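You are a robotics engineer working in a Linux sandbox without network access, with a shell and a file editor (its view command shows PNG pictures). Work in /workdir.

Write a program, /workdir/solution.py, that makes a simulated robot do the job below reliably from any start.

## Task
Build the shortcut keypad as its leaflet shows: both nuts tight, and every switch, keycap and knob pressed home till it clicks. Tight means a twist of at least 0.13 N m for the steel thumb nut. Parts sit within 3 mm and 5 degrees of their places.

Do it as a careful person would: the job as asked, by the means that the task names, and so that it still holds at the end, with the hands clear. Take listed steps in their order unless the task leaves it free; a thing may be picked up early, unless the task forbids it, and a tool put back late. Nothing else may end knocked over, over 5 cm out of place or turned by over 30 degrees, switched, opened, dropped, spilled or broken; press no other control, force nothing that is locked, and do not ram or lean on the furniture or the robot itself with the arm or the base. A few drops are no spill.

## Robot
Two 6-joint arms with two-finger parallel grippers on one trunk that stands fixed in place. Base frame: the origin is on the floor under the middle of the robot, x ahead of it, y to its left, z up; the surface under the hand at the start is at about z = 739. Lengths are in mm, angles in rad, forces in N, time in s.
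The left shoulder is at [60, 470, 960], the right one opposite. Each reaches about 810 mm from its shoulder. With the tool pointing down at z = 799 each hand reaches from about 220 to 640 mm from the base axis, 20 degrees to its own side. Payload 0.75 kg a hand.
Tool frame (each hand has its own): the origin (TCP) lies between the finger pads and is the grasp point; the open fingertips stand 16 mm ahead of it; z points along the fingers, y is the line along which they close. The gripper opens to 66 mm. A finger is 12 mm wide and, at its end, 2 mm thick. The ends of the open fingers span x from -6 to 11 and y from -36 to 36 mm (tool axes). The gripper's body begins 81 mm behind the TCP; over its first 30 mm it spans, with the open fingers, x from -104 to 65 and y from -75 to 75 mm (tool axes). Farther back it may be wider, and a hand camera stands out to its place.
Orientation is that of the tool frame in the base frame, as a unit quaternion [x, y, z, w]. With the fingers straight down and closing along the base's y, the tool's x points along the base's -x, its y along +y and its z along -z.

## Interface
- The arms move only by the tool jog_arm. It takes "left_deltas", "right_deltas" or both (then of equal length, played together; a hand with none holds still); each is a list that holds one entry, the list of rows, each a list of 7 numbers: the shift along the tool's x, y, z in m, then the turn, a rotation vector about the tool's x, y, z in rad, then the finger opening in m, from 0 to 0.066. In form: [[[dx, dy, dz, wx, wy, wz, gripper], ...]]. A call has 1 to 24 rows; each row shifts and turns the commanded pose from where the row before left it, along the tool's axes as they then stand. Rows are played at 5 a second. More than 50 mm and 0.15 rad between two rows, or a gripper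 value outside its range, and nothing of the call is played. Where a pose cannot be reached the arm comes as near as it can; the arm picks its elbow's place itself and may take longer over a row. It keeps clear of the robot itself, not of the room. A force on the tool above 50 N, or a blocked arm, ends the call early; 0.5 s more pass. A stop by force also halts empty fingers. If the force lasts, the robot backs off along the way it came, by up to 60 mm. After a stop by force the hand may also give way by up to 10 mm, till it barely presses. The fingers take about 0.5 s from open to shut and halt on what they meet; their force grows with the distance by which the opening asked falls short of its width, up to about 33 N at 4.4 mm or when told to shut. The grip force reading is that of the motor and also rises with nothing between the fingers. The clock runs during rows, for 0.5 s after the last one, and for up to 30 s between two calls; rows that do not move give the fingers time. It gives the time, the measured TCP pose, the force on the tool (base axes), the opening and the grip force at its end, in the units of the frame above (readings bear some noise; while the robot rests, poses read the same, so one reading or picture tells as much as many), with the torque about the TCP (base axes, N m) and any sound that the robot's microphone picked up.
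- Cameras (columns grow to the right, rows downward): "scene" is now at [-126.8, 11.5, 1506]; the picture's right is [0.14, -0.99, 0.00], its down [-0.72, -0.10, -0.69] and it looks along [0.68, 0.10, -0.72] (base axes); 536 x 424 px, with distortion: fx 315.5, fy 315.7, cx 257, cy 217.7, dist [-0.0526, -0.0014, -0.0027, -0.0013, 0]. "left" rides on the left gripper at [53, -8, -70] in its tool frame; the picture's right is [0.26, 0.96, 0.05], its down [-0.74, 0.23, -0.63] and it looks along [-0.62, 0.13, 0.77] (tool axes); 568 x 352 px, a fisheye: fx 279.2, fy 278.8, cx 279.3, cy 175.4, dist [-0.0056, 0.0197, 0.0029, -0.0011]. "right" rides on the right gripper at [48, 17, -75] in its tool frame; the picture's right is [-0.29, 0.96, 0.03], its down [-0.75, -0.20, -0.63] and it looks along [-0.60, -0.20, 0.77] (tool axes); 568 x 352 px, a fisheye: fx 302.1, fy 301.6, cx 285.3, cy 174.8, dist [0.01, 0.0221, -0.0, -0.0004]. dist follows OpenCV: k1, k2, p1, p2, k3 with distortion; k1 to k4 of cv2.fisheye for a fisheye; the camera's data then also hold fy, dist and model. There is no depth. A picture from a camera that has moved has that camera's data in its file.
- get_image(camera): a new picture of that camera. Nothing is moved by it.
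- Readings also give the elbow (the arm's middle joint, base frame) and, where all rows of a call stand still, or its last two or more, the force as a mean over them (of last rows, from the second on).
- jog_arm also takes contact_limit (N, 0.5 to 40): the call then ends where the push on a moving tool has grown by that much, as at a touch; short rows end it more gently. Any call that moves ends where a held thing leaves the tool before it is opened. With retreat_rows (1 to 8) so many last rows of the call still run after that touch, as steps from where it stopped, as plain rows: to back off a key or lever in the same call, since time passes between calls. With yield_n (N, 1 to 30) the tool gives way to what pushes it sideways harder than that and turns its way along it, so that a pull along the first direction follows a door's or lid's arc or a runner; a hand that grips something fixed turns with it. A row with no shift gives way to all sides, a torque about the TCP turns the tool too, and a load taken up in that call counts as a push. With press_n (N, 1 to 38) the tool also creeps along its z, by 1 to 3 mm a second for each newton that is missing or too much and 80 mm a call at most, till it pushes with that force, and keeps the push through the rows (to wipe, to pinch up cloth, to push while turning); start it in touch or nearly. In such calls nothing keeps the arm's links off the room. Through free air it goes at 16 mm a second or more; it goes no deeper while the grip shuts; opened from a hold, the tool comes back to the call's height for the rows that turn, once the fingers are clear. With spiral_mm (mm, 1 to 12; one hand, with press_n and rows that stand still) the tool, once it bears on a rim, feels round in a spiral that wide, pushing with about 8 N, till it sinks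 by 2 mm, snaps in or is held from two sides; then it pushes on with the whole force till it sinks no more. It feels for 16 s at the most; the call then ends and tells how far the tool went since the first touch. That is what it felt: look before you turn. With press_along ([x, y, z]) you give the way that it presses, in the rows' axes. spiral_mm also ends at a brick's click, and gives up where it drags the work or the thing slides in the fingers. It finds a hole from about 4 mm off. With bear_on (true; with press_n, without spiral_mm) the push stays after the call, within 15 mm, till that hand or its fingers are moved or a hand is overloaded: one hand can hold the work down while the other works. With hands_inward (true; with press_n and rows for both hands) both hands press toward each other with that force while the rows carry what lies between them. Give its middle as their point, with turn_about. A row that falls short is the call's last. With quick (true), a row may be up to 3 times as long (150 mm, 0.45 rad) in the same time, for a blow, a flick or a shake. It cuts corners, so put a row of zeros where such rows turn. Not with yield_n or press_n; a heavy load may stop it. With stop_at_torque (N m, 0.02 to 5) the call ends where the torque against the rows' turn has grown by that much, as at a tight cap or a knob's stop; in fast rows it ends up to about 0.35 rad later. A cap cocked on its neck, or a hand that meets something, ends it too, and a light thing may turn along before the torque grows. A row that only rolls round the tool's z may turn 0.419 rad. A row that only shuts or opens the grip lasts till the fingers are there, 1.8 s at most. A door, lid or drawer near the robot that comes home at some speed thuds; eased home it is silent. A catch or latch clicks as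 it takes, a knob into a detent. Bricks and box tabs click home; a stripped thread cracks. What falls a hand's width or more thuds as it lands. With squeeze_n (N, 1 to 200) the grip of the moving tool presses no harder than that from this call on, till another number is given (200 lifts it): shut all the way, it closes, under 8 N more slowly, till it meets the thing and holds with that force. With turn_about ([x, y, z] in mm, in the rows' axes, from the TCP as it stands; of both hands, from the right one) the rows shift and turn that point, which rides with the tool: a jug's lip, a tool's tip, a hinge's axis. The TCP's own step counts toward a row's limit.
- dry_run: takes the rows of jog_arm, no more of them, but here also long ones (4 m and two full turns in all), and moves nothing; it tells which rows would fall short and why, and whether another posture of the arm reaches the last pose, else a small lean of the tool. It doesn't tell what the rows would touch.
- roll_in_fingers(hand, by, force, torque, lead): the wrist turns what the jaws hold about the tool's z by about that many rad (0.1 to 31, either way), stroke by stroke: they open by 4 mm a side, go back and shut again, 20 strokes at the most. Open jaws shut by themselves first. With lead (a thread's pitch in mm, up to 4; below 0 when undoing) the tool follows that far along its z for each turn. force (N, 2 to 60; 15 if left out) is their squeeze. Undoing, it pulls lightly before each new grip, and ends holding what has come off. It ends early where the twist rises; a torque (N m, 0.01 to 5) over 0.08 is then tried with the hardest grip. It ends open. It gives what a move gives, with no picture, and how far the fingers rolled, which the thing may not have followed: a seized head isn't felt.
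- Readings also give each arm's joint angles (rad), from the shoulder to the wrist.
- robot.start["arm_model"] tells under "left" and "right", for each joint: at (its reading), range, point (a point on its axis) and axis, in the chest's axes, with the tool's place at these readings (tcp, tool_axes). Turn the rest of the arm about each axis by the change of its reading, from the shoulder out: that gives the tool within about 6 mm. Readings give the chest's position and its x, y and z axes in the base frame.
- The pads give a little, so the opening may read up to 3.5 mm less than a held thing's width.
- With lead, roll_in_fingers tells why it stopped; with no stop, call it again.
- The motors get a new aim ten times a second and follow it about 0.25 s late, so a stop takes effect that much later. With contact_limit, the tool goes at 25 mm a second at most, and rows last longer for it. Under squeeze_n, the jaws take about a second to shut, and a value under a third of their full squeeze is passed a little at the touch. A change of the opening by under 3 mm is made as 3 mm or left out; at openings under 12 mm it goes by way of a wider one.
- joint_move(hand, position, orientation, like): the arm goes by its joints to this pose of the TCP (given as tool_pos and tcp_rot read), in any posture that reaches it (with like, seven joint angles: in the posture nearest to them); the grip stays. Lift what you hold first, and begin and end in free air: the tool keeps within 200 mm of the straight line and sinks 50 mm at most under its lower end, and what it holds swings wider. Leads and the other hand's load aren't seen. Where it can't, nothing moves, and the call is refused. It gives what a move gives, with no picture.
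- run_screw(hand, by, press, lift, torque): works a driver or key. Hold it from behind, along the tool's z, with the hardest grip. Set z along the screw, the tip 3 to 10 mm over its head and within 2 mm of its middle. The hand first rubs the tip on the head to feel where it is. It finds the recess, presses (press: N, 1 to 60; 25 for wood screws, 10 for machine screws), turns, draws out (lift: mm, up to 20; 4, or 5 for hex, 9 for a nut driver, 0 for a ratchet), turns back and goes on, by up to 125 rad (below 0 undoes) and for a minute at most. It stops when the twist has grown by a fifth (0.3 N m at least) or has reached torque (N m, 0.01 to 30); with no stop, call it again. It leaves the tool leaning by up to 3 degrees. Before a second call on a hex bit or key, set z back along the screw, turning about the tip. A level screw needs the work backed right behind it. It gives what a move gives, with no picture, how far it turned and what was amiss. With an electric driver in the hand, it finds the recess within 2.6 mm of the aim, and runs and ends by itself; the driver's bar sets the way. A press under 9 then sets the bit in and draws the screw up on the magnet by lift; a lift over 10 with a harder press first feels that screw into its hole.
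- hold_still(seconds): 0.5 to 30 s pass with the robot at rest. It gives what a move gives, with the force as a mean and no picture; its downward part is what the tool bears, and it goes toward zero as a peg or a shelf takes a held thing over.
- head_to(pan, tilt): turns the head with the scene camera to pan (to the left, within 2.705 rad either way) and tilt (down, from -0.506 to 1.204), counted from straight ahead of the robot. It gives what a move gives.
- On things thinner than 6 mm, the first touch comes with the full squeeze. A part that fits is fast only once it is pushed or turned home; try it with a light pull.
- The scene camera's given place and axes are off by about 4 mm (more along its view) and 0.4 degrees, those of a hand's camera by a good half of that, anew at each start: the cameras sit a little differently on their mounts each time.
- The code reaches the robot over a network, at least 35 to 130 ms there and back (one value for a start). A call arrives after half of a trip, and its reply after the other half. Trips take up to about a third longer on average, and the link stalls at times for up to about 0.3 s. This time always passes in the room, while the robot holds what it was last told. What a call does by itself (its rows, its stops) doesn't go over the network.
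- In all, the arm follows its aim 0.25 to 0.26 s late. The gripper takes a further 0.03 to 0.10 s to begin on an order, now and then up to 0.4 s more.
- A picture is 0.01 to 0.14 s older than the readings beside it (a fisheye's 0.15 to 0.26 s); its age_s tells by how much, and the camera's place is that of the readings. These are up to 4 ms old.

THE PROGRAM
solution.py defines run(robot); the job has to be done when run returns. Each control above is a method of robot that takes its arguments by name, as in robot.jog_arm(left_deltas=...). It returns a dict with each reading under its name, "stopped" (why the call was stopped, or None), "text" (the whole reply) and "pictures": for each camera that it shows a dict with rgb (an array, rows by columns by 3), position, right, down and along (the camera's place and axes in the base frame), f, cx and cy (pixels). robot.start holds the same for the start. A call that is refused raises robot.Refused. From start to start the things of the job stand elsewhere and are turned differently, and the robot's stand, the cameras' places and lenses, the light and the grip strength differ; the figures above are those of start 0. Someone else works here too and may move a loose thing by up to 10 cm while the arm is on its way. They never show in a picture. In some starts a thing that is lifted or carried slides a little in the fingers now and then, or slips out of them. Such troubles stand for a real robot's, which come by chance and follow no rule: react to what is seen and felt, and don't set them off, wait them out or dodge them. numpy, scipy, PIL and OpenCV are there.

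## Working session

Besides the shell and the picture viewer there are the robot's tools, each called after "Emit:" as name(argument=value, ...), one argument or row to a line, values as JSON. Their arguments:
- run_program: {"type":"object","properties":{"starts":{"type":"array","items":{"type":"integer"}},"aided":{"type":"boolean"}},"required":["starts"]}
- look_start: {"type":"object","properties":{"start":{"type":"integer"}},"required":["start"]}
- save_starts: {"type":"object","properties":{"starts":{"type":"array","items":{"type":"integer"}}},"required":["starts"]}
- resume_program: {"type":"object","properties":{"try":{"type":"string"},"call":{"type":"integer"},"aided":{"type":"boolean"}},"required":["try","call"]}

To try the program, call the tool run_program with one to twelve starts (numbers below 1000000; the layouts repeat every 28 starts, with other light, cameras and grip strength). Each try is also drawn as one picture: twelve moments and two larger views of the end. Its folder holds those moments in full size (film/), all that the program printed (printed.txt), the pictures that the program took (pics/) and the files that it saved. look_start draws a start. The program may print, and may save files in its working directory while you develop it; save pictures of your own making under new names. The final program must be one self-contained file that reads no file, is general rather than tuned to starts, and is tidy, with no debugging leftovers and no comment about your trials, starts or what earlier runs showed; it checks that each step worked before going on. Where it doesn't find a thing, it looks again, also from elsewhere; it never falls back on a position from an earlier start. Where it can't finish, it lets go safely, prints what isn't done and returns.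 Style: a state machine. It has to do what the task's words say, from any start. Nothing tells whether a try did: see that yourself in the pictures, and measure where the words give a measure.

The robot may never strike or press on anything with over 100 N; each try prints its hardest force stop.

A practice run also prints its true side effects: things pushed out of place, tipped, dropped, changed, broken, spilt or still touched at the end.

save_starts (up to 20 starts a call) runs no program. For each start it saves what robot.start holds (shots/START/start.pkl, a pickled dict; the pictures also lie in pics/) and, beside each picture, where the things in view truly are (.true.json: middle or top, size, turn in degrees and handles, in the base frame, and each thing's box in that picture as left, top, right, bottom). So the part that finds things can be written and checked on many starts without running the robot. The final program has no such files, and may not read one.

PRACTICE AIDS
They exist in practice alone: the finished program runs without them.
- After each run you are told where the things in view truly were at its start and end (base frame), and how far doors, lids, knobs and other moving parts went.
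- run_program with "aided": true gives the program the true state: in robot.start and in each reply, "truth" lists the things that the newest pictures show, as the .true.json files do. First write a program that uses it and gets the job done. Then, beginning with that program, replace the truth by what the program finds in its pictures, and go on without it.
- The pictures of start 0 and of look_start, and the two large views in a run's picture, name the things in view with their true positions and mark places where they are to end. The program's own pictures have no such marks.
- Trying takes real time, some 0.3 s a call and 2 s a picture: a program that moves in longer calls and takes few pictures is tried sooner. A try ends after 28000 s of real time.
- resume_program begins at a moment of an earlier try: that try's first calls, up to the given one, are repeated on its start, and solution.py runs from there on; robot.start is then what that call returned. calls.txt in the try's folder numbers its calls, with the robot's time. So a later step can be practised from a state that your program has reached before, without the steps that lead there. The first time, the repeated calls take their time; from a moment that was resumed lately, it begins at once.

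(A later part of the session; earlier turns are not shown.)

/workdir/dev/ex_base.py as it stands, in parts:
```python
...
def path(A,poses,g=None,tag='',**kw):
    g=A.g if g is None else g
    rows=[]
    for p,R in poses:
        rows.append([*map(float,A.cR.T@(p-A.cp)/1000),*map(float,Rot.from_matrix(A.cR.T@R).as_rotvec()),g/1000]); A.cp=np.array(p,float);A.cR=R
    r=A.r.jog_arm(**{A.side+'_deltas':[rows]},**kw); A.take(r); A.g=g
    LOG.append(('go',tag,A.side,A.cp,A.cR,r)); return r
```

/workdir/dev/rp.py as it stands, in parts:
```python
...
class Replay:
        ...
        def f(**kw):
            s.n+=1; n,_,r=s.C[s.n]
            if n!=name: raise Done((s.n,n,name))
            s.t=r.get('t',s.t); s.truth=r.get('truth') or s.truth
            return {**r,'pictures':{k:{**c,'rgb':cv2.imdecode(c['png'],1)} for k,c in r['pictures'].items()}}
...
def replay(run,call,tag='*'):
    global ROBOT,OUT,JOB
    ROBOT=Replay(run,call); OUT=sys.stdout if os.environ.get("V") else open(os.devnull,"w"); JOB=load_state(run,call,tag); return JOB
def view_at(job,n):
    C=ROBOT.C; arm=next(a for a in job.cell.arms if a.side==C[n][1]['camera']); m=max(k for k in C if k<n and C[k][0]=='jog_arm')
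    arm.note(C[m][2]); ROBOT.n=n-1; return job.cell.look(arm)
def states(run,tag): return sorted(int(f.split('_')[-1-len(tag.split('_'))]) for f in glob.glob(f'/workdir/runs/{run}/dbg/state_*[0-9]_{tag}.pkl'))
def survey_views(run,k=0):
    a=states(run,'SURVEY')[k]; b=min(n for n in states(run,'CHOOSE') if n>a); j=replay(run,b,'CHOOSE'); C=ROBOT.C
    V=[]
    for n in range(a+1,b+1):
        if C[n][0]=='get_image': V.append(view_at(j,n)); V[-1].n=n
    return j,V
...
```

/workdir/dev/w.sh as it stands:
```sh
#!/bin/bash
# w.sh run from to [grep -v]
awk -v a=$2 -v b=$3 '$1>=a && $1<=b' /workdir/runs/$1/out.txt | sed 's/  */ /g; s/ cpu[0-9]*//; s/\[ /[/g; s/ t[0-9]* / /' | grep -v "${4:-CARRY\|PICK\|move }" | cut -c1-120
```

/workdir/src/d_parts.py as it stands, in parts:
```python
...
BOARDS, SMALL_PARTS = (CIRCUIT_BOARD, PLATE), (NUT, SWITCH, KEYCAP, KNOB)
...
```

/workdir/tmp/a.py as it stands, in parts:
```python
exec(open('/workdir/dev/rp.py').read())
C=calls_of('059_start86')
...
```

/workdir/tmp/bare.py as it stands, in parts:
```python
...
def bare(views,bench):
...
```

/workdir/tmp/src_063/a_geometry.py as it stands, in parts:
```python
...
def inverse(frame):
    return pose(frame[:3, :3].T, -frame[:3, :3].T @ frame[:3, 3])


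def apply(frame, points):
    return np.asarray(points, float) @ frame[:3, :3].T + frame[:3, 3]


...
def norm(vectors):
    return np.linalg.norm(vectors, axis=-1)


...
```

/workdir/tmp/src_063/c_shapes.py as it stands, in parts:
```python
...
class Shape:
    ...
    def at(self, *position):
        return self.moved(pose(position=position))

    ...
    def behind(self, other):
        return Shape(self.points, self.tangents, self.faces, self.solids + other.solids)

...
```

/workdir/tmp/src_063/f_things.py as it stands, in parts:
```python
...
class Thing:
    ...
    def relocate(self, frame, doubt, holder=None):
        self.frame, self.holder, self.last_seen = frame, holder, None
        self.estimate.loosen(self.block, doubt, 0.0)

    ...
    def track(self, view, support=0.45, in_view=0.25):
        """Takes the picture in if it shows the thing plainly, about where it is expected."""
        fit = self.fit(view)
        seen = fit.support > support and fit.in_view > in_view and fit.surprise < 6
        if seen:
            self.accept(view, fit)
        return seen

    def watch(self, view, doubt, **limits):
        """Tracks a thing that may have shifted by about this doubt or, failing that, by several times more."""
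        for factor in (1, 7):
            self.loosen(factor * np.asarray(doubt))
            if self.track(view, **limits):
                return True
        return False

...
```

Emit:
resume_program(
  try="063_start114",
  call=270,
  aided=true,
)

```text
start 114: the program ran to its end; ended at 617 s after 68 calls; force stops 0; side effects: none; picture: runs/065_start114/film.png
truly, at the start (base frame, mm): keypad base middle [531.0, 34.0, 744.0], turned -92.0 degrees; keypad circuit board middle [365.0, 137.0, 749.0], turned -90.0 degrees; switch plate middle [425.0, -112.0, 743.0], turned -91.0 degrees; steel thumb nut middle [530.0, -259.0, 734.0], turned -25.0 degrees; steel thumb nut middle [414.0, -268.0, 734.0], turned -9.0 degrees; pink key switch middle [545.0, 203.0, 744.0], turned 163.0 degrees; orange key switch middle [640.0, 169.0, 738.0], turned 19.0 degrees; yellow key switch middle [663.0, 277.0, 738.0], turned 10.0 degrees; red key switch middle [448.0, 89.0, 738.0], turned 126.0 degrees; green key switch middle [376.0, 283.0, 738.0], turned 161.0 degrees; blue key switch middle [452.0, 321.0, 738.0], turned -96.0 degrees; white key switch middle [523.0, 298.0, 744.0], turned -60.0 degrees; pink keycap middle [347.0, -247.0, 734.0], turned -11.0 degrees; orange keycap middle [446.0, 143.0, 734.0], turned 147.0 degrees; yellow keycap middle [560.0, -235.0, 734.0], turned -66.0 degrees; red keycap middle [545.0, -194.0, 734.0], turned 89.0 degrees
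truly, at the end (base frame, mm): keypad base middle [512.0, 34.0, 744.0], turned -90.0 degrees; keypad circuit board middle [485.0, 31.0, 758.0], turned -86.0 degrees; switch plate middle [486.0, 30.0, 752.0], turned -86.0 degrees; steel thumb nut middle [530.0, -259.0, 734.0], turned -25.0 degrees; steel thumb nut middle [414.0, -268.0, 734.0], turned -9.0 degrees; pink key switch middle [545.0, 203.0, 744.0], turned 163.0 degrees; yellow key switch middle [663.0, 277.0, 738.0], turned 10.0 degrees; red key switch middle [428.0, 280.0, 738.0], turned 59.0 degrees; green key switch middle [376.0, 283.0, 738.0], turned 161.0 degrees; blue key switch middle [452.0, 321.0, 738.0], turned -96.0 degrees; white key switch middle [523.0, 298.0, 744.0], turned -60.0 degrees; pink keycap middle [347.0, -247.0, 734.0], turned -11.0 degrees; orange keycap middle [446.0, 143.0, 734.0], turned 147.0 degrees; yellow keycap middle [560.0, -235.0, 734.0], turned -66.0 degrees; red keycap middle [545.0, -194.0, 734.0], turned 89.0 degrees; green keycap middle [501.0, -196.0, 734.0], turned 84.0 degrees
```

```bash
cd /workdir; bash dev/w.sh 065_start114 284 900 'move\|CARRY\|PICK' | cut -c1-130 | head -70
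```

```text
284 !! switch plate: it does not go onto the studs
284 RECOVER switch plate
287 SET_DOWN switch plate
289 at [-17.9 -290.1 -747.2 -0.6 1.1 89.6] [150.6 -90.3 23.8] [150.5 -93.4 21.6] | switch pl 424 -110 z20 yaw-91 tilt1
294 RECOVER switch plate
298 RECHECK switch plate
300 fit keypad s0.37 v0.96 m1.3 [-0.2 -0.9 0. -0.1 -0. 0.2]
300 fit keypad s0.38 v0.96 m0.4 [-0.2 -1.1 0.2 -0. -0. 0.4]
302 CHECK circuit board
306 sits [-0.1 0. 17.9 0.2 -0.2 -0.1] | keypad ci 488 32 z18 yaw-86 tilt0
306 FIND switch plate
309 PLAN right direct lean -0.50 at [429. -148. 757.] hind 0.00
319 gap 55.1
321 at [142.7 -72.2 31.5 0.3 -0.3 -4.6] [149.5 -67.1 31. ] [148.9 -83.1 32.1] | switch pl 425 -115 z30 yaw-91 tilt0
323 at [3. -63.4 47.8 -0.7 -0.6 0.3] [3. -66.4 46.6] [3. -65.4 48.6] | switch pl 425 25 z45 yaw-86 tilt1
325 at [0.6 -60.1 44.9 -0.2 -0.5 -0. ] [0.6 -62.4 44. ] [0.6 -62.4 45.6] | switch pl 428 27 z42 yaw-86 tilt1
325 THREAD switch plate
328 at [-0.5 -0.5 35.1 -0.2 0.9 0.2] [-0.5 -1. 36.7] [-0.6 -0.1 33.5] | switch pl 487 32 z32 yaw-86 tilt1
330 at [1.6 -2.6 24. -1.1 0.4 0.1] [1.6 -2.9 24.4] [1.6 -2.6 23.1] | switch pl 485 30 z22 yaw-86 tilt2
334 CHECK switch plate
338 fit keypad s0.47 v0.84 m0.5 [0.1 0.8 0.2 0. -0. 0.2]
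338 sits [0. -0.1 19.7 0.9 -0.1 -0.1] | switch pl 486 30 z19 yaw-86 tilt0
338 !! done switch plate 1.5
338 END
```

```bash
cd /workdir && sed -n '/^class Shape/,/^def solid/p' src/c_shapes.py | head -60; sed -n 10,16p src/d_parts.py; cat > tmp/t.py <<'EOF'
exec(open('/workdir/dev/rp.py').read())
P=builtins.print
np.set_printoptions(precision=1,suppress=True,linewidth=150)
for run in sorted(os.path.basename(r) for r in glob.glob('/workdir/runs/063_*')+glob.glob('/workdir/runs/059_*')):
  out=[]
  for n in states(run,'CHECK')[:2]:
    j=replay(run,n,'CHECK'); C=ROBOT.C; kind=j.step.kind
    if kind not in BOARDS: continue
    V=[view_at(j,m) for m in [m for m in range(n+1,n+12) if C[m][0]=='get_image'][:2]]
    kp,th=j.keypad,j.thing; place=np.r_[0,0,kind.home]; bare=kp.shape
    kp.shape,th.shape=bare.behind(kind.shape.at(*place)),kind.shape.behind(bare.at(*-place))
    ROBOT.fits=[]
    seen=[kp.watch(v,j.cell.NUDGE,support=0.4,in_view=0.1) for v in V]
    th.relocate(kp.at(*place),[1.0, 1.0, 2.5, 0.03, 0.03, 0.03]); seen+=[th.track(v,0.4) for v in V]
    corners = th.scale * kind.shape.points
    misses = apply(inverse(kp.at(*place)) @ th.pose, corners) - corners
    out.append(' '.join('%.2f'%f[0]['s'] for f in ROBOT.fits)+' m%.2f |'%norm(misses/[2.5,2.5,5]).max())
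  P(run[-3:],*out)
EOF
python3 tmp/t.py
```

```text
class Shape:
    """Points along a thing's edges, with the two faces that meet there, and the convex solids that can hide them."""

    def __init__(self, points, tangents, faces, solids=()):
        self.points, self.tangents, self.faces, self.solids = points, tangents, faces, list(solids)

    def moved(self, frame):
        turn, shift = frame[:3, :3].T, frame[:3, 3]
        return Shape(self.points @ turn + shift, self.tangents @ turn, self.faces @ turn,
                     [planes @ np.linalg.inv(frame) for planes in self.solids])

    def at(self, *position):
        return self.moved(pose(position=position))

    def crossings(self, points, eye, margin):
        """For each solid: whether the line from each point to the eye passes through it, and by which face and where it leaves."""
        for planes in self.solids:
            here = points @ planes[:, :3].T + planes[:, 3] - margin
            rise = planes[:, :3] @ eye + planes[:, 3] - margin - here
            crossing = -here / np.where(np.abs(rise) < 1e-9, 1e-9, rise)
            exits = np.where(rise > -1e-9, crossing, 1)
            share = exits.min(1)
            yield np.where(rise <= -1e-9, crossing, 0).max(1, initial=0) < share, planes[exits.argmin(1), :3], share

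    def hides(self, points, eye):
        return sum(hit for hit, _, _ in self.crossings(points, eye, -0.08)) + np.zeros(len(points)) > 0

    def facing(self, eye):
        return np.einsum("nfk,nk->nf", self.faces, unit(eye - self.points))

    def outline_from(self, eye, lowest):
        return self.part((self.facing(eye).prod(1) < 0) & (self.points[:, 2] > lowest))

    def behind(self, other):
        return Shape(self.points, self.tangents, self.faces, self.solids + other.solids)

    def part(self, kept):
        return Shape(self.points[kept], self.tangents[kept], self.faces[kept])

    def seen_from(self, eye):
        """The points and tangents of the outlines and creases that show from there."""
        facing = self.facing(eye)
        crease = np.einsum("nk,nk->n", self.faces[:, 0], self.faces[:, 1])
        shown = (facing.max(1) > 0) & ((facing.min(1) <= 0) | (crease > 0.999) | (crease < 0.75) & (facing.min(1) > 0.15))
        shown[shown] = ~self.hides(self.points[shown], eye)
        return self.points[shown], self.tangents[shown]


def union(*shapes):
    return Shape(*(np.concatenate([getattr(shape, name) for shape in shapes]) for name in ("points", "tangents", "faces")),
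                 [solid for shape in shapes for solid in shape.solids])


def edges(starts, ends, faces, step, solids=()):
    counts = np.maximum(1, np.round(norm(ends - starts) / step)).astype(int)
    edge = np.repeat(np.arange(len(counts)), counts)
    share = np.concatenate([(np.arange(count) + 0.5) / count for count in counts])[:, None]
    return Shape(starts[edge] + share * (ends - starts)[edge], unit(ends - starts)[edge], faces[edge], solids)


def base_shape():
    rounding = ((3.5, 0), (1.3, 0.65), (0, 1.75), (0, 12.25), (1.3, 13.35), (3.5, 14))
    return union(solid(*(oblong(235.6 - inset, 67.6 - inset, z) for inset, z in rounding), step=4),
                 mark(oblong(235.6, 67.6, 12.25), 6), mark(oblong(200, 5.2, 34, y=7), 8).moved(pose(rot([np.pi / 2, 0, 0]))),
                 *(union(cylinder(12, 14, 18, *at, step=5), cylinder(3.4, 18, 29.7, *at, 9, 6)) for at in STUDS),
                 *(cylinder(5.9, 14, 18, *at, 9, 5) for at in POSTS))

124 0.87 0.67 0.77 0.66 m0.31 | 0.74 0.71 0.88 0.78 m0.70 |
t70 0.78 0.68 0.80 0.75 m0.46 | 0.66 0.60 0.73 0.87 m0.46 |
t71 0.91 0.71 0.68 0.56 m0.84 | 0.75 0.58 0.87 0.83 m1.03 |
t72 0.68 0.78 0.74 0.75 m0.68 | 0.73 0.67 0.76 0.88 m0.36 |
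t86 0.70 0.63 0.75 0.74 m0.43 | 0.62 0.57 0.81 0.74 m1.05 |
t87 0.93 0.64 0.72 0.72 m0.71 | 0.40 0.59 0.77 0.92 m0.31 |
t88 0.68 0.89 0.65 0.60 m0.49 | 0.72 0.78 0.81 0.88 m0.35 |
t89 0.61 0.92 0.73 0.62 m0.43 | 0.78 0.66 0.90 0.73 m0.80 |
t91 0.91 0.63 0.71 0.74 m0.48 | 0.73 0.71 0.79 0.82 m0.74 |
t93 0.88 0.75 0.73 0.59 m0.47 | 0.62 0.70 0.85 0.87 m0.31 |
100 0.57 0.88 0.66 0.70 m0.46 | 0.59 0.74 0.73 0.84 m0.37 |
114 0.91 0.67 0.75 0.73 m0.36 |
152 0.93 0.73 0.69 0.54 m0.61 | 0.76 0.67 0.86 0.74 m0.90 |
t73 0.64 0.68 0.70 0.68 m0.66 | 0.56 0.71 0.66 0.82 m0.24 |
t74 0.89 0.65 0.71 0.65 m0.45 | 0.57 0.49 0.79 0.89 m0.46 |
t75 0.82 0.71 0.77 0.71 m0.33 | 0.50 0.74 0.75 0.87 m0.51 |
t76 0.61 0.72 0.76 0.81 m0.34 | 0.78 0.59 0.89 0.89 m0.36 |
t77 0.68 0.79 0.79 0.76 0.76 m0.48 | 0.76 0.59 0.86 0.76 m0.42 |
t78 0.89 0.72 0.72 0.62 m0.31 | 0.70 0.64 0.82 0.76 m0.91 |
t79 0.88 0.62 0.74 0.58 m0.51 | 0.39 0.39 0.73 0.72 0.83 m0.57 |
t80
t81 0.90 0.75 0.68 0.56 m0.90 | 0.58 0.69 0.82 0.83 m0.40 |
```

```bash
cd /workdir && wc -l src/*.py && grep -n "def \|^class " src/h_job.py
```

```text
   133 src/a_geometry.py
   363 src/b_arm.py
    98 src/c_shapes.py
   142 src/d_parts.py
   194 src/e_vision.py
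    44 src/e_vision2.py
   124 src/f_things.py
   273 src/f_world.py
   266 src/g_cell.py
   746 src/h_job.py
  2383 total
8:def grasps(lie, scale, to_fit):
20:def resting_places(lie, scale, spots, taker):
28:def plan_carry(cell, arm, lie, frame, targets, on_keypad):
35:    def cost(tool, on_bench):
55:def opening_for(kind):
59:def plan_sweep(cell, arm, middle):
75:def plan_pull(cell, arm, pegs, floor, goal):
86:def plan_push(cell, arm, position, leans, partner_at):
97:def plan_keypad(cell, parts):
128:class State(enum.Enum):
155:class Step:
158:    def __init__(self, kind, number):
165:    def tolerance(self):
169:    def __str__(self):
173:class Job:
178:    def __init__(self, robot):
190:    def run(self):
199:    def loose_parts(self):
206:    def unlike(self, sighting, step):
213:    def may_be_mistaken(self, parts):
220:    def seat_pose(self, height):
224:    def height_of(self, point):
227:    def holding(self):
230:    def look_at_seat(self):
235:    def sees_part(self, support=0.4):
239:    def take(self):
248:    def let_go(self, rise=35.0):
254:    def note_obstacles(self):
263:    def look_round(self):
267:    def survey(self):
279:    def choose(self):
285:    def make_room(self):
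298:    def slide(self):
331:    def find(self):
348:    def plan(self):
387:    def sweep(self):
407:    def pick(self):
437:    def set_down(self):
451:    def viewing_shift(self):
456:        def cost(shift):
463:    def carry(self):
475:    def thread(self):
481:        def over(height):
485:        def height(stud):
510:    def regrip(self):
534:    def seat_by_touch(self, touch):
540:    def seat(self):
546:        def height(joints):
566:    def rock(self):
571:    def press_till_click(self, point, most):
578:    def press(self):
583:    def fingertips_on(self, arm, spot, leans, partner_at=None):
595:    def push_home(self):
611:    def start_thread(self):
626:    def tighten(self):
634:        def hold():
665:    def check(self):
671:        def nearest_place():
690:    def tick_off(self):
700:    def recover(self):
728:    def recheck(self):
736:    def finish(self):
745:def run(robot):
```

```bash
cd /workdir && sed -n 1,400p src/h_job.py
```

```text
# ---------------------------------------------------------------- planning

LEANS = np.arange(-0.7, 0.85, 0.1)
TIGHT = 0.13       # N m
PLAINLY = 0.75     # a thing that is less unlike a part than this is plainly that part


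def grasps(lie, scale, to_fit):
    """The tool's poses in a part's frame with which it can be taken as it lies, each with its cost."""
    leans = [0.0] if to_fit and lie.kind is NUT else LEANS
    skews = [0.0] if to_fit or lie.symmetry == ROUND else (0.0, 0.4, -0.4, 0.8, -0.8)
    tapered = lie.stands and lie.kind in COLOURED       # then leaning fingers touch it with their lower corners
    for skew, hold, lean in itertools.product(skews, lie.holds, leans):
        corner = np.clip(10 * lean, -3.5, 3.5) * tapered
        ahead = (-2.8 if to_fit else 4 * np.sin(lean)) * (lie.stands and lie.kind is NUT)      # it is turned about the tool's z
        yield (0.8 * abs(lean) * to_fit + 2.5 * abs(skew) + norm(hold[:2, 3]) / 400 + (hold - lie.holds[0])[2, 3] / 10,
               resized(hold, scale) @ placed(hand(skew, lean), PINCH + [corner, 0, 0], [ahead, 0, (4 - abs(corner)) * abs(np.sin(lean))]))


def resting_places(lie, scale, spots, taker):
    """The poses in which a part can be put down, each with its cost. A tipped one is best taken again from its side."""
    for (cost, rest), (rank, spot) in itertools.product(lie.righted(), enumerate(spots)):
        for at in turned(pose(position=spot), ROUND):
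            target = at @ resized(rest, scale)
            yield cost + 0.05 * rank + 0.7 * abs(target[:2, 2] @ unit(spot - taker.chain.shoulder)[:2]), target


def plan_carry(cell, arm, lie, frame, targets, on_keypad):
    """The cheapest way for an arm to bring a part from its frame to one of the targets: cost, arm, source, grasp, target."""
    room, kind, scale = cell.room, lie.kind, cell.estimate.scale
    hull = np.vstack([hand_points(opening_for(kind)), finger_pair(kind.width, FINGERTIP).points[::5]])
    sources = [turn @ resized(lie.pose, scale) for turn in turned(frame, lie.symmetry)]
    best = (np.inf, arm, None, None, None)

    def cost(tool, on_bench):
        strain = arm.chain.strain(tool) + 0.5 * np.arccos(np.clip(-tool[2, 2], -1, 1)) ** 2
        if strain == np.inf:
            return strain
        if on_bench:
            return strain + room.hindrance(tool, hull) + cell.blocked_near(tool)
        if kind is NUT:         # the wrist must have room to turn it
            strain += 0.1 * abs(arm.chain.unfold(tool)[2] - 2.2)
        if kind is KEYCAP:      # a finger barely fits between two of them
            strain += 0.5 * abs(tool[:3, 1] @ cell.keypad.pose[:3, 0])
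        return strain + (room.intrusion(apply(tool, hull)) / 8) ** 2

    for holding, grasp in grasps(lie, scale, on_keypad):
        taking, source = cheapest((holding + cost(source @ grasp, True), source) for source in sources)
        if taking < best[0]:
            putting, target = cheapest((cost(target @ grasp, not on_keypad) + extra, target) for extra, target in targets)
            best = cheapest([best, (taking + putting, arm, source, grasp, target)])
    return best


def opening_for(kind):
    return min(kind.width + 13, WIDE)


def plan_sweep(cell, arm, middle):
    """The cheapest way to sweep a part into the open with the shut fingertips: cost, the tool's pose behind it, the shift."""
    shut, wide, bearing = hand_points(0), hand_points(35), heading(middle - arm.chain.shoulder)
    best = (np.inf, None, None)
    for lean, yaw, roll, way in itertools.product(np.arange(0, 1.1, 0.08), spaced(1.6, 0.2), spaced(np.pi / 2, np.pi / 2),
                                                  circle(2, 0)):
        turn = hand(bearing + yaw, lean) @ rot_z(roll)
        tool, cost = placed(turn, PINCH - [np.clip(25 * turn[2, 0], -4.5, 4.5), 0, 0], middle - 14 * way), 1 + turn[2, 2]
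        for distance, hull in ((0, shut), (30, shut), (60, wide)):
            cost += arm.chain.strain(shifted(tool, distance * way))
            if cost < best[0]:
                cost += cell.room.hindrance(shifted(tool, distance * way), hull) + cell.blocked_near(tool)
        best = cheapest([best, (cost, tool, 60 * way)])
    return best


def plan_pull(cell, arm, pegs, floor, goal):
    """The cheapest way for an arm to hold the keypad by one of these pegs on its way: cost, arm, the tool's pose on the keypad."""
    keypad, hull, options = cell.keypad, hand_points(22), []
    for peg, yaw, lean in itertools.product(pegs, spaced(0.6, 0.2), np.arange(0.1, 0.86, 0.05)):
        bearing = heading(keypad.at(*peg)[:3, 3] - arm.chain.shoulder) - yaw_of(keypad.pose)
        hold = placed(hand(bearing + yaw, lean), PINCH + [2, 0, 0], np.r_[peg, floor + 0.5 + 3 * np.sin(lean)] * keypad.scale)
        options.append((lean + sum(arm.chain.strain(tool) + cell.room.intrusion(apply(tool, hull)) / 10
                                   for tool in (keypad.pose @ hold, goal @ hold)), arm, hold))
    return cheapest(options)


def plan_push(cell, arm, position, leans, partner_at):
    """The lean and the pose with which a hand best pushes on a spot, leaving the other one room to roll where that is at work."""
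    hull, bearing, options = hand_points(0), heading(position - arm.chain.shoulder), []
    for yaw, lean in itertools.product(spaced(1.0, 0.2), leans):
        tool = placed(hand(bearing + yaw, lean), PINCH, position)
        points = apply(tool, hull)
        crowding = 0 if partner_at is None else max(0.0, 140 - norm((points - partner_at)[hull[:, 2] < -55, :2]).min())
        options.append((arm.chain.strain(tool) + 0.8 * lean + cell.room.intrusion(points) + (crowding / 15) ** 2, lean, tool))
    return cheapest(options)[1:]


def plan_keypad(cell, parts):
    """The best place for the keypad that it can be slid to, the area that it sweeps, and the parts in its way."""
    room, frame = cell.room, cell.keypad.pose
    blocked = room.cluttered.copy()
    for board in cell.boards.values():
        room.paint(blocked, cell.outline(board.pose, 12), 1)
    room.paint(blocked, cell.outline(frame, 7), 0)
    askew, options = wrap(np.pi / 2 - yaw_of(frame), np.pi), []
    for x, y, turn in itertools.product(range(-140, 50, 10), range(-160, 170, 10), (0, askew)):
        goal = level(frame[:3, 3] + [x, y, 0], yaw_of(frame) + turn)
        studs = apply(goal, np.c_[STUDS, [0, 0]] * cell.estimate.scale)
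        cost = room.intrusion(studs + 150 * UP, 110) / 10 + max(0.0, 380 - goal[0, 3]) / 50
        for arm, stud in zip(cell.arms, sorted(studs, key=lambda stud: -stud[1])):
            to_stud, to_middle = norm((np.array([stud, goal[:3, 3]]) - arm.chain.shoulder)[:, :2]) - arm.chain.reach
            cost += max(0.0, to_stud + 45) / 40 + max(0.0, to_stud + 22) / 5 + max(0.0, to_middle) / 120
        swept, in_way = np.vstack([cell.outline(frame, 4), cell.outline(goal, 26)]), []
        if x or y or turn:
            hull = cv2.convexHull(swept[:, :2].astype(np.float32))
            in_way = [part for part in parts if cv2.pointPolygonTest(hull, part.position[:2].tolist(), True) > -8]
            cost += 0.3 + np.hypot(x, y) / 1000 + 0.1 * abs(turn) + 0.2 * len(in_way)
        options.append((cost, goal, swept, in_way))
    best = (np.inf,)
    for cost, goal, swept, in_way in sorted(options, key=lambda option: option[0]):
        if cost < best[0]:
            path = room.paint(0 * blocked, np.vstack([cell.outline(frame, 0), cell.outline(goal, 6)]), 1)
            best = cheapest([best, (cost + cv2.sumElems(path * blocked)[0] / 60, goal, swept, in_way)])
    return best[1:]


# ---------------------------------------------------------------- the job

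class State(enum.Enum):
    LOOK_ROUND = enum.auto()
    SURVEY = enum.auto()
    CHOOSE = enum.auto()
    MAKE_ROOM = enum.auto()
    SLIDE = enum.auto()
    FIND = enum.auto()
    PLAN = enum.auto()
    SWEEP = enum.auto()
    PICK = enum.auto()
    SET_DOWN = enum.auto()
    CARRY = enum.auto()
    THREAD = enum.auto()
    REGRIP = enum.auto()
    SEAT = enum.auto()
    START_THREAD = enum.auto()
    TIGHTEN = enum.auto()
    ROCK = enum.auto()
    PRESS = enum.auto()
    PUSH_HOME = enum.auto()
    CHECK = enum.auto()
    TICK_OFF = enum.auto()
    RECOVER = enum.auto()
    RECHECK = enum.auto()
    FINISH = enum.auto()


class Step:
    """One part that has to go to one place."""

    def __init__(self, kind, number):
        self.kind, self.number, self.place = kind, number, kind.places[number]
        self.setbacks = self.pushes = self.sweeps = 0
        self.placed, self.fast = False, kind in BOARDS
        self.others = None      # the bench's cells where other things were while its part was plainly seen

    @property
    def tolerance(self):
        """How unlike its part a thing may look and still be tried; it grows while nothing better is found."""
        return min(0.85 + 0.11 * self.setbacks, 1.5)

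    def __str__(self):
        return self.kind.name + (f" {self.number + 1}" if len(self.kind.places) > 1 else "")


class Job:
    """The state machine. Each state is the method of its name, which gives the next state."""

    PATIENCE = 16

    def __init__(self, robot):
        self.cell = Cell(robot)
        self.keypad, self.room = self.cell.keypad, self.cell.room
        self.steps = [Step(kind, number) for kind in BOARDS + SMALL_PARTS for number in range(len(kind.places))]
        self.step = self.steps[0]       # the step whose part is being handled
        self.fitted = []                # the small parts' steps that are done
        self.on_top = None              # until a nut holds the top board: its step, the board, and the keypad's shape without it
        self.state = State.LOOK_ROUND
        self.arm = self.thing = self.sighting = self.grasp = self.source = self.target = None
        self.goal = self.kept_free = self.placed_for = None
        self.direct = False

    def run(self):
        while self.state:
            try:
                self.state = getattr(self, self.state.name.lower())()
            except (Trouble, self.cell.robot.Refused, ValueError, ArithmeticError, LookupError, cv2.error) as trouble:
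                print(f"{self.step}: {trouble}")
                self.step.setbacks += 1
                self.state = self.state and (State.RECOVER if self.step.setbacks < self.PATIENCE + 3 else State.FINISH)

    def loose_parts(self):
        """Which sighting is the part of which step."""
        steps, sightings = [step for step in self.steps if step.kind in SMALL_PARTS], self.cell.sightings
        costs = [[self.unlike(sighting, step) + norm(sighting.position - self.keypad.at(*step.place)[:3, 3]) / 5000
                  for sighting in sightings] + [step.tolerance + 0.3] * len(steps) for step in steps]
        return {steps[i]: sightings[j] for i, j in zip(*linear_sum_assignment(costs)) if j < len(sightings)}

    def unlike(self, sighting, step):
        """How unlikely it is that this is the loose part for that step."""
        fitted = [self.keypad.at(*done.place)[:3, 3] for done in self.fitted if done.kind in (step.kind, sighting.best.lie.kind)]
        other = step.others is not None and self.room.under(step.others, sighting.position)
        return (sighting.unlike(step) + 9 * any(map(sighting.is_at, fitted)) + 0.5 * other
                + 0.2 * sum(map(sighting.is_at, self.cell.misses)))

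    def may_be_mistaken(self, parts):
        """Whether this step's part could as well be that of another colour, which has not been plainly seen."""
        step, sighting = self.step, parts[self.step]
        unseen = [other for other in self.steps if other not in parts or self.unlike(parts[other], other) > PLAINLY]
        return step.kind in COLOURED and any(sighting.unlike(other) < sighting.unlike(step) + max(0.5 - 0.15 * step.setbacks, -0.1)
                                             for other in unseen if other.kind is step.kind and other is not step)

    def seat_pose(self, height):
        """The tool's pose with which the held part is over its place, at this height."""
        return self.keypad.at(*self.step.place, height) @ self.target @ inverse(self.thing.frame)

    def height_of(self, point):
        return apply(inverse(self.keypad.pose), point)[2] / self.keypad.scale

    def holding(self):
        return self.arm.opening == 0 and -5 < self.arm.gap - self.step.kind.width * self.keypad.scale < (2.5 if self.direct else 9)

    def look_at_seat(self):
        if not self.holding():
            raise Trouble("it has slipped")
        return self.cell.look_at_work(self.arm, self.thing)

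    def sees_part(self, support=0.4):
        """Looks whether the loose part is where it should be, and notes its place more nearly."""
        return self.thing.watch(self.cell.look(self.arm), [0.3, 0.3, 0.2, 0, 0, 0], support=support, in_view=0.2)

    def take(self):
        arm, thing = self.arm, self.thing
        frame = inverse(arm.tool) @ thing.pose
        arm.grip(0)
        if not self.holding():
            self.cell.misses.append(thing.pose[:3, 3])
            raise Trouble("the fingers missed it")
        thing.relocate(shifted(frame, [0, -apply(frame, self.grasp[:3, 3])[1], 0]), [0.8, 0.8, 0.8, 0.025, 0.025, 0.025], arm)

    def let_go(self, rise=35.0):
        frame = self.thing.pose
        self.arm.release()
        self.thing.relocate(frame, [1, 1, 1, 0.02, 0.02, 0.01])
        self.arm.move(raised(self.arm.tool, rise), step=10, free=False)

    def note_obstacles(self):
        cell, keypad = self.cell, self.keypad
        tops = [circle(8, KNOB.rim, *at) for at in SHAFTS] + [circle(5, NUT.rim, *at) for at in STUDS]
        tops += [square(step.kind.width, step.kind.home + step.kind.height, *step.place) for step in self.fitted]
        self.room.set_known([cell.outline(keypad.pose, 2, 18), cell.outline(keypad.pose, -4, PLATE_TOP - 1)]
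                            + [apply(keypad.pose, top * keypad.scale) for top in tops]
                            + [cell.outline(board.pose, -2, 8) for board in cell.boards.values() if board is not self.thing]
                            + [circle(25, 15) + part.position for part in self.loose_parts().values() if part is not self.sighting])

    def look_round(self):
        self.cell.get_bearings()
        return State.SURVEY

    def survey(self):
        cell = self.cell
        cell.survey(self.step.kind in SMALL_PARTS)
        parts = self.loose_parts()
        self.room.discount([cell.outline(thing.pose, 9) for thing in (self.keypad, *cell.boards.values())]
                           + [circle(36, 0) + part.position for part in parts.values()])
        others = self.room.taken_up([apply(self.keypad.at(*at), circle(18, 0)) for at in SHAFTS])
        for step, part in parts.items():
            if self.unlike(part, step) < PLAINLY:
                step.others = others
        return State.CHOOSE

    def choose(self):
        if not self.steps or any(step.setbacks >= self.PATIENCE for step in self.steps):
            return State.FINISH
        self.step, self.kept_free = self.steps[0], None
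        return State.MAKE_ROOM if self.step.kind in (CIRCUIT_BOARD, NUT) and self.placed_for is not self.step.kind else State.FIND

    def make_room(self):
        """The keypad has to stand where both arms reach it; parts in its way are put aside first."""
        frame, parts = self.keypad.pose, self.loose_parts()
        self.goal, swept, in_way = plan_keypad(self.cell, parts.values())
        near = max(norm((frame[:3, 3] - arm.chain.shoulder)[:2]) for arm in self.cell.arms) < 660
        if norm(self.goal - frame).max() < 0.02 or near and self.step.kind in BOARDS:
            self.placed_for = self.step.kind
            return State.FIND
        if not in_way:
            return State.SLIDE
        self.step, self.kept_free = next(step for step in parts if parts[step] in in_way), swept
        return State.FIND

    def slide(self):
        """The hands slide the keypad over the bench by its studs; if they can't reach both, one takes a post in its middle."""
        cell, keypad, bare = self.cell, self.keypad, CIRCUIT_BOARD in self.cell.boards
        pulls = [plan_pull(cell, arm, [stud], CIRCUIT_BOARD.home if bare else PLATE_TOP, self.goal)
                 for arm, stud in zip(cell.arms, sorted(STUDS, key=lambda stud: -keypad.at(*stud)[1, 3]))]
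        if any(cost > 8 for cost, _, _ in pulls):
            pegs, floor = (POSTS[:4], BASE_TOP) if bare else (SHAFTS, PLATE_TOP + 4)
            pulls = [cheapest(plan_pull(cell, arm, pegs, floor, self.goal) for arm in cell.arms)]
        if pulls[0][0] == np.inf:
            raise Trouble("no hand gets at the keypad")
        arms, holds = list(zip(*pulls))[1:]
        cell.park(arms[0].partner)
        for arm, hold in zip(arms, holds):
            cell.go(arm, raised(keypad.pose @ hold, 25), opening=22)
            cell.look_at_work(arm)
            arm.move(keypad.pose @ hold, step=8, free=False)
            arm.settle(keypad.pose @ hold, PINCH, 1.0, 0.8, 4)
            arm.grip(0)
        start, count = keypad.pose, 18
        shift, turn = self.goal[:3, 3] - start[:3, 3], wrap(yaw_of(self.goal) - yaw_of(start))
        path = [level(start[:3, 3] + share * shift, yaw_of(start) + share * turn) for share in np.arange(1, count + 1) / count]
        arms[0].jog(*([row for aim in arm.aims_along(frame @ hold for frame in path)[0] for row in arm.rows_to(aim, 0)]
                      for arm, hold in zip(arms, holds)))
        for arm in arms:
            arm.grip(22)
            arm.move(cell.cruising(arm, arm.tool), step=12, free=False)
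        keypad.frame = self.goal
        keypad.loosen(8 * cell.NUDGE)
        cell.locate(keypad)
        if norm(keypad.pose[:3, 3] - self.goal[:3, 3]) > 15:
            raise Trouble("the keypad did not come along")
        return State.CHOOSE

    def find(self):
        """Looks closely at the part. Colours are told apart best once all parts of the kind have been seen."""
        if self.step.kind in BOARDS:
            self.cell.locate(self.cell.boards[self.step.kind])
            return State.PLAN
        inspected = []
        while (sighting := (parts := self.loose_parts()).get(self.step)) and len(inspected) < 6:
            if sighting in inspected:
                doubtful = self.unlike(sighting, self.step) > self.step.tolerance
                if doubtful or self.kept_free is None and self.may_be_mistaken(parts):
                    break
                self.sighting = sighting
                return State.PLAN
            inspected.append(self.cell.inspect(sighting.position))
        self.step.setbacks += 1.5
        return State.SURVEY

    def plan(self):
        """A part goes straight to its place if it can; else it is first set down upright where that is easy."""
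        cell, step, kind = self.cell, self.step, self.step.kind
        if kind in BOARDS:
            self.thing, self.sighting = cell.boards[kind], None
            lie, frame = kind.lies[0], self.thing.pose
        else:
            self.thing = cell.part
            lie, frame = self.sighting.matches[kind].lie, self.sighting.matches[kind].frame
            if frame[2, 3] < self.room.bench + 3:
                frame = raised(frame, 0.7 * (self.room.bench - frame[2, 3]))
        self.note_obstacles()
        seat, options = self.keypad.at(*step.place, kind.rim), []
        for arm in cell.arms:
            if self.kept_free is None and lie.stands:
                options.append((*plan_carry(cell, arm, lie, frame, [(0.0, at) for at in turned(seat, kind.symmetry)], True), True))
        fitter, least = cell.nearest_arm(seat[:3, 3]), min((option[0] for option in options), default=np.inf)
        for arm in cell.arms:
            detour = (0.9 if kind is SWITCH else 0.45) + (0.5 if arm is fitter else 1.0) * step.setbacks
            if kind in SMALL_PARTS and min((option[0] for option in options), default=np.inf) > detour:
                targets = resting_places(lie, cell.estimate.scale, self.room.free_spots(arm, fitter, self.kept_free), fitter)
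                cost, *way = plan_carry(cell, arm, lie, frame, list(targets), False)
                options.append((cost + detour, *way, False))
                least = min(least, cost)
        _, self.arm, source, self.grasp, target, self.direct = cheapest(options)
        if kind in SMALL_PARTS:
            self.thing.shape = kind.shape
            self.thing.relocate(frame @ resized(lie.pose, self.keypad.scale) if source is None else source,
                                [1.5, 1.5, 2.0, *[0.04 if lie.tip else 0.003] * 2, 0.05 * (kind.symmetry != ROUND) + 0.001])
            if kind is NUT and lie.stands and norm((frame - seat)[:2, 3]) < 4:      # it may have caught the thread
                step.placed = True
                return State.TIGHTEN
            if least > 4 + 1.5 * step.sweeps and not cell.covers(self.keypad, frame[:3, 3]):
                return State.SWEEP
        if least > 12:
            raise Trouble("no hand gets at it")
        self.target = inverse(seat) @ target if self.direct else target
        return State.PICK

    def sweep(self):
        """Sweeps a part that the open fingers can't get round into the open."""
        cell, thing = self.cell, self.thing
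        arm = self.arm = cell.nearest_arm(thing.pose[:3, 3])
        middle = apply(thing.pose, thing.shape.points.mean(0) * thing.scale)
        cost, tool, shift = plan_sweep(cell, arm, middle)
        self.step.sweeps += 1
        if cost > 12:
            raise Trouble("no hand gets at it")
        cell.blocked.append(tool)       # a second time, another way is tried
        cell.travel(arm, raised(tool @ pose(position=-15 * UP), 20), opening=0)
        arm.move(raised(tool, 10), step=6, free=False)
        arm.settle(raised(tool, 10), PINCH, 1.0, 1.5)
        arm.rub(PINCH, [raised(tool, 5), *arm.chain.between(tool, shifted(tool, shift), 3)], 2)
```

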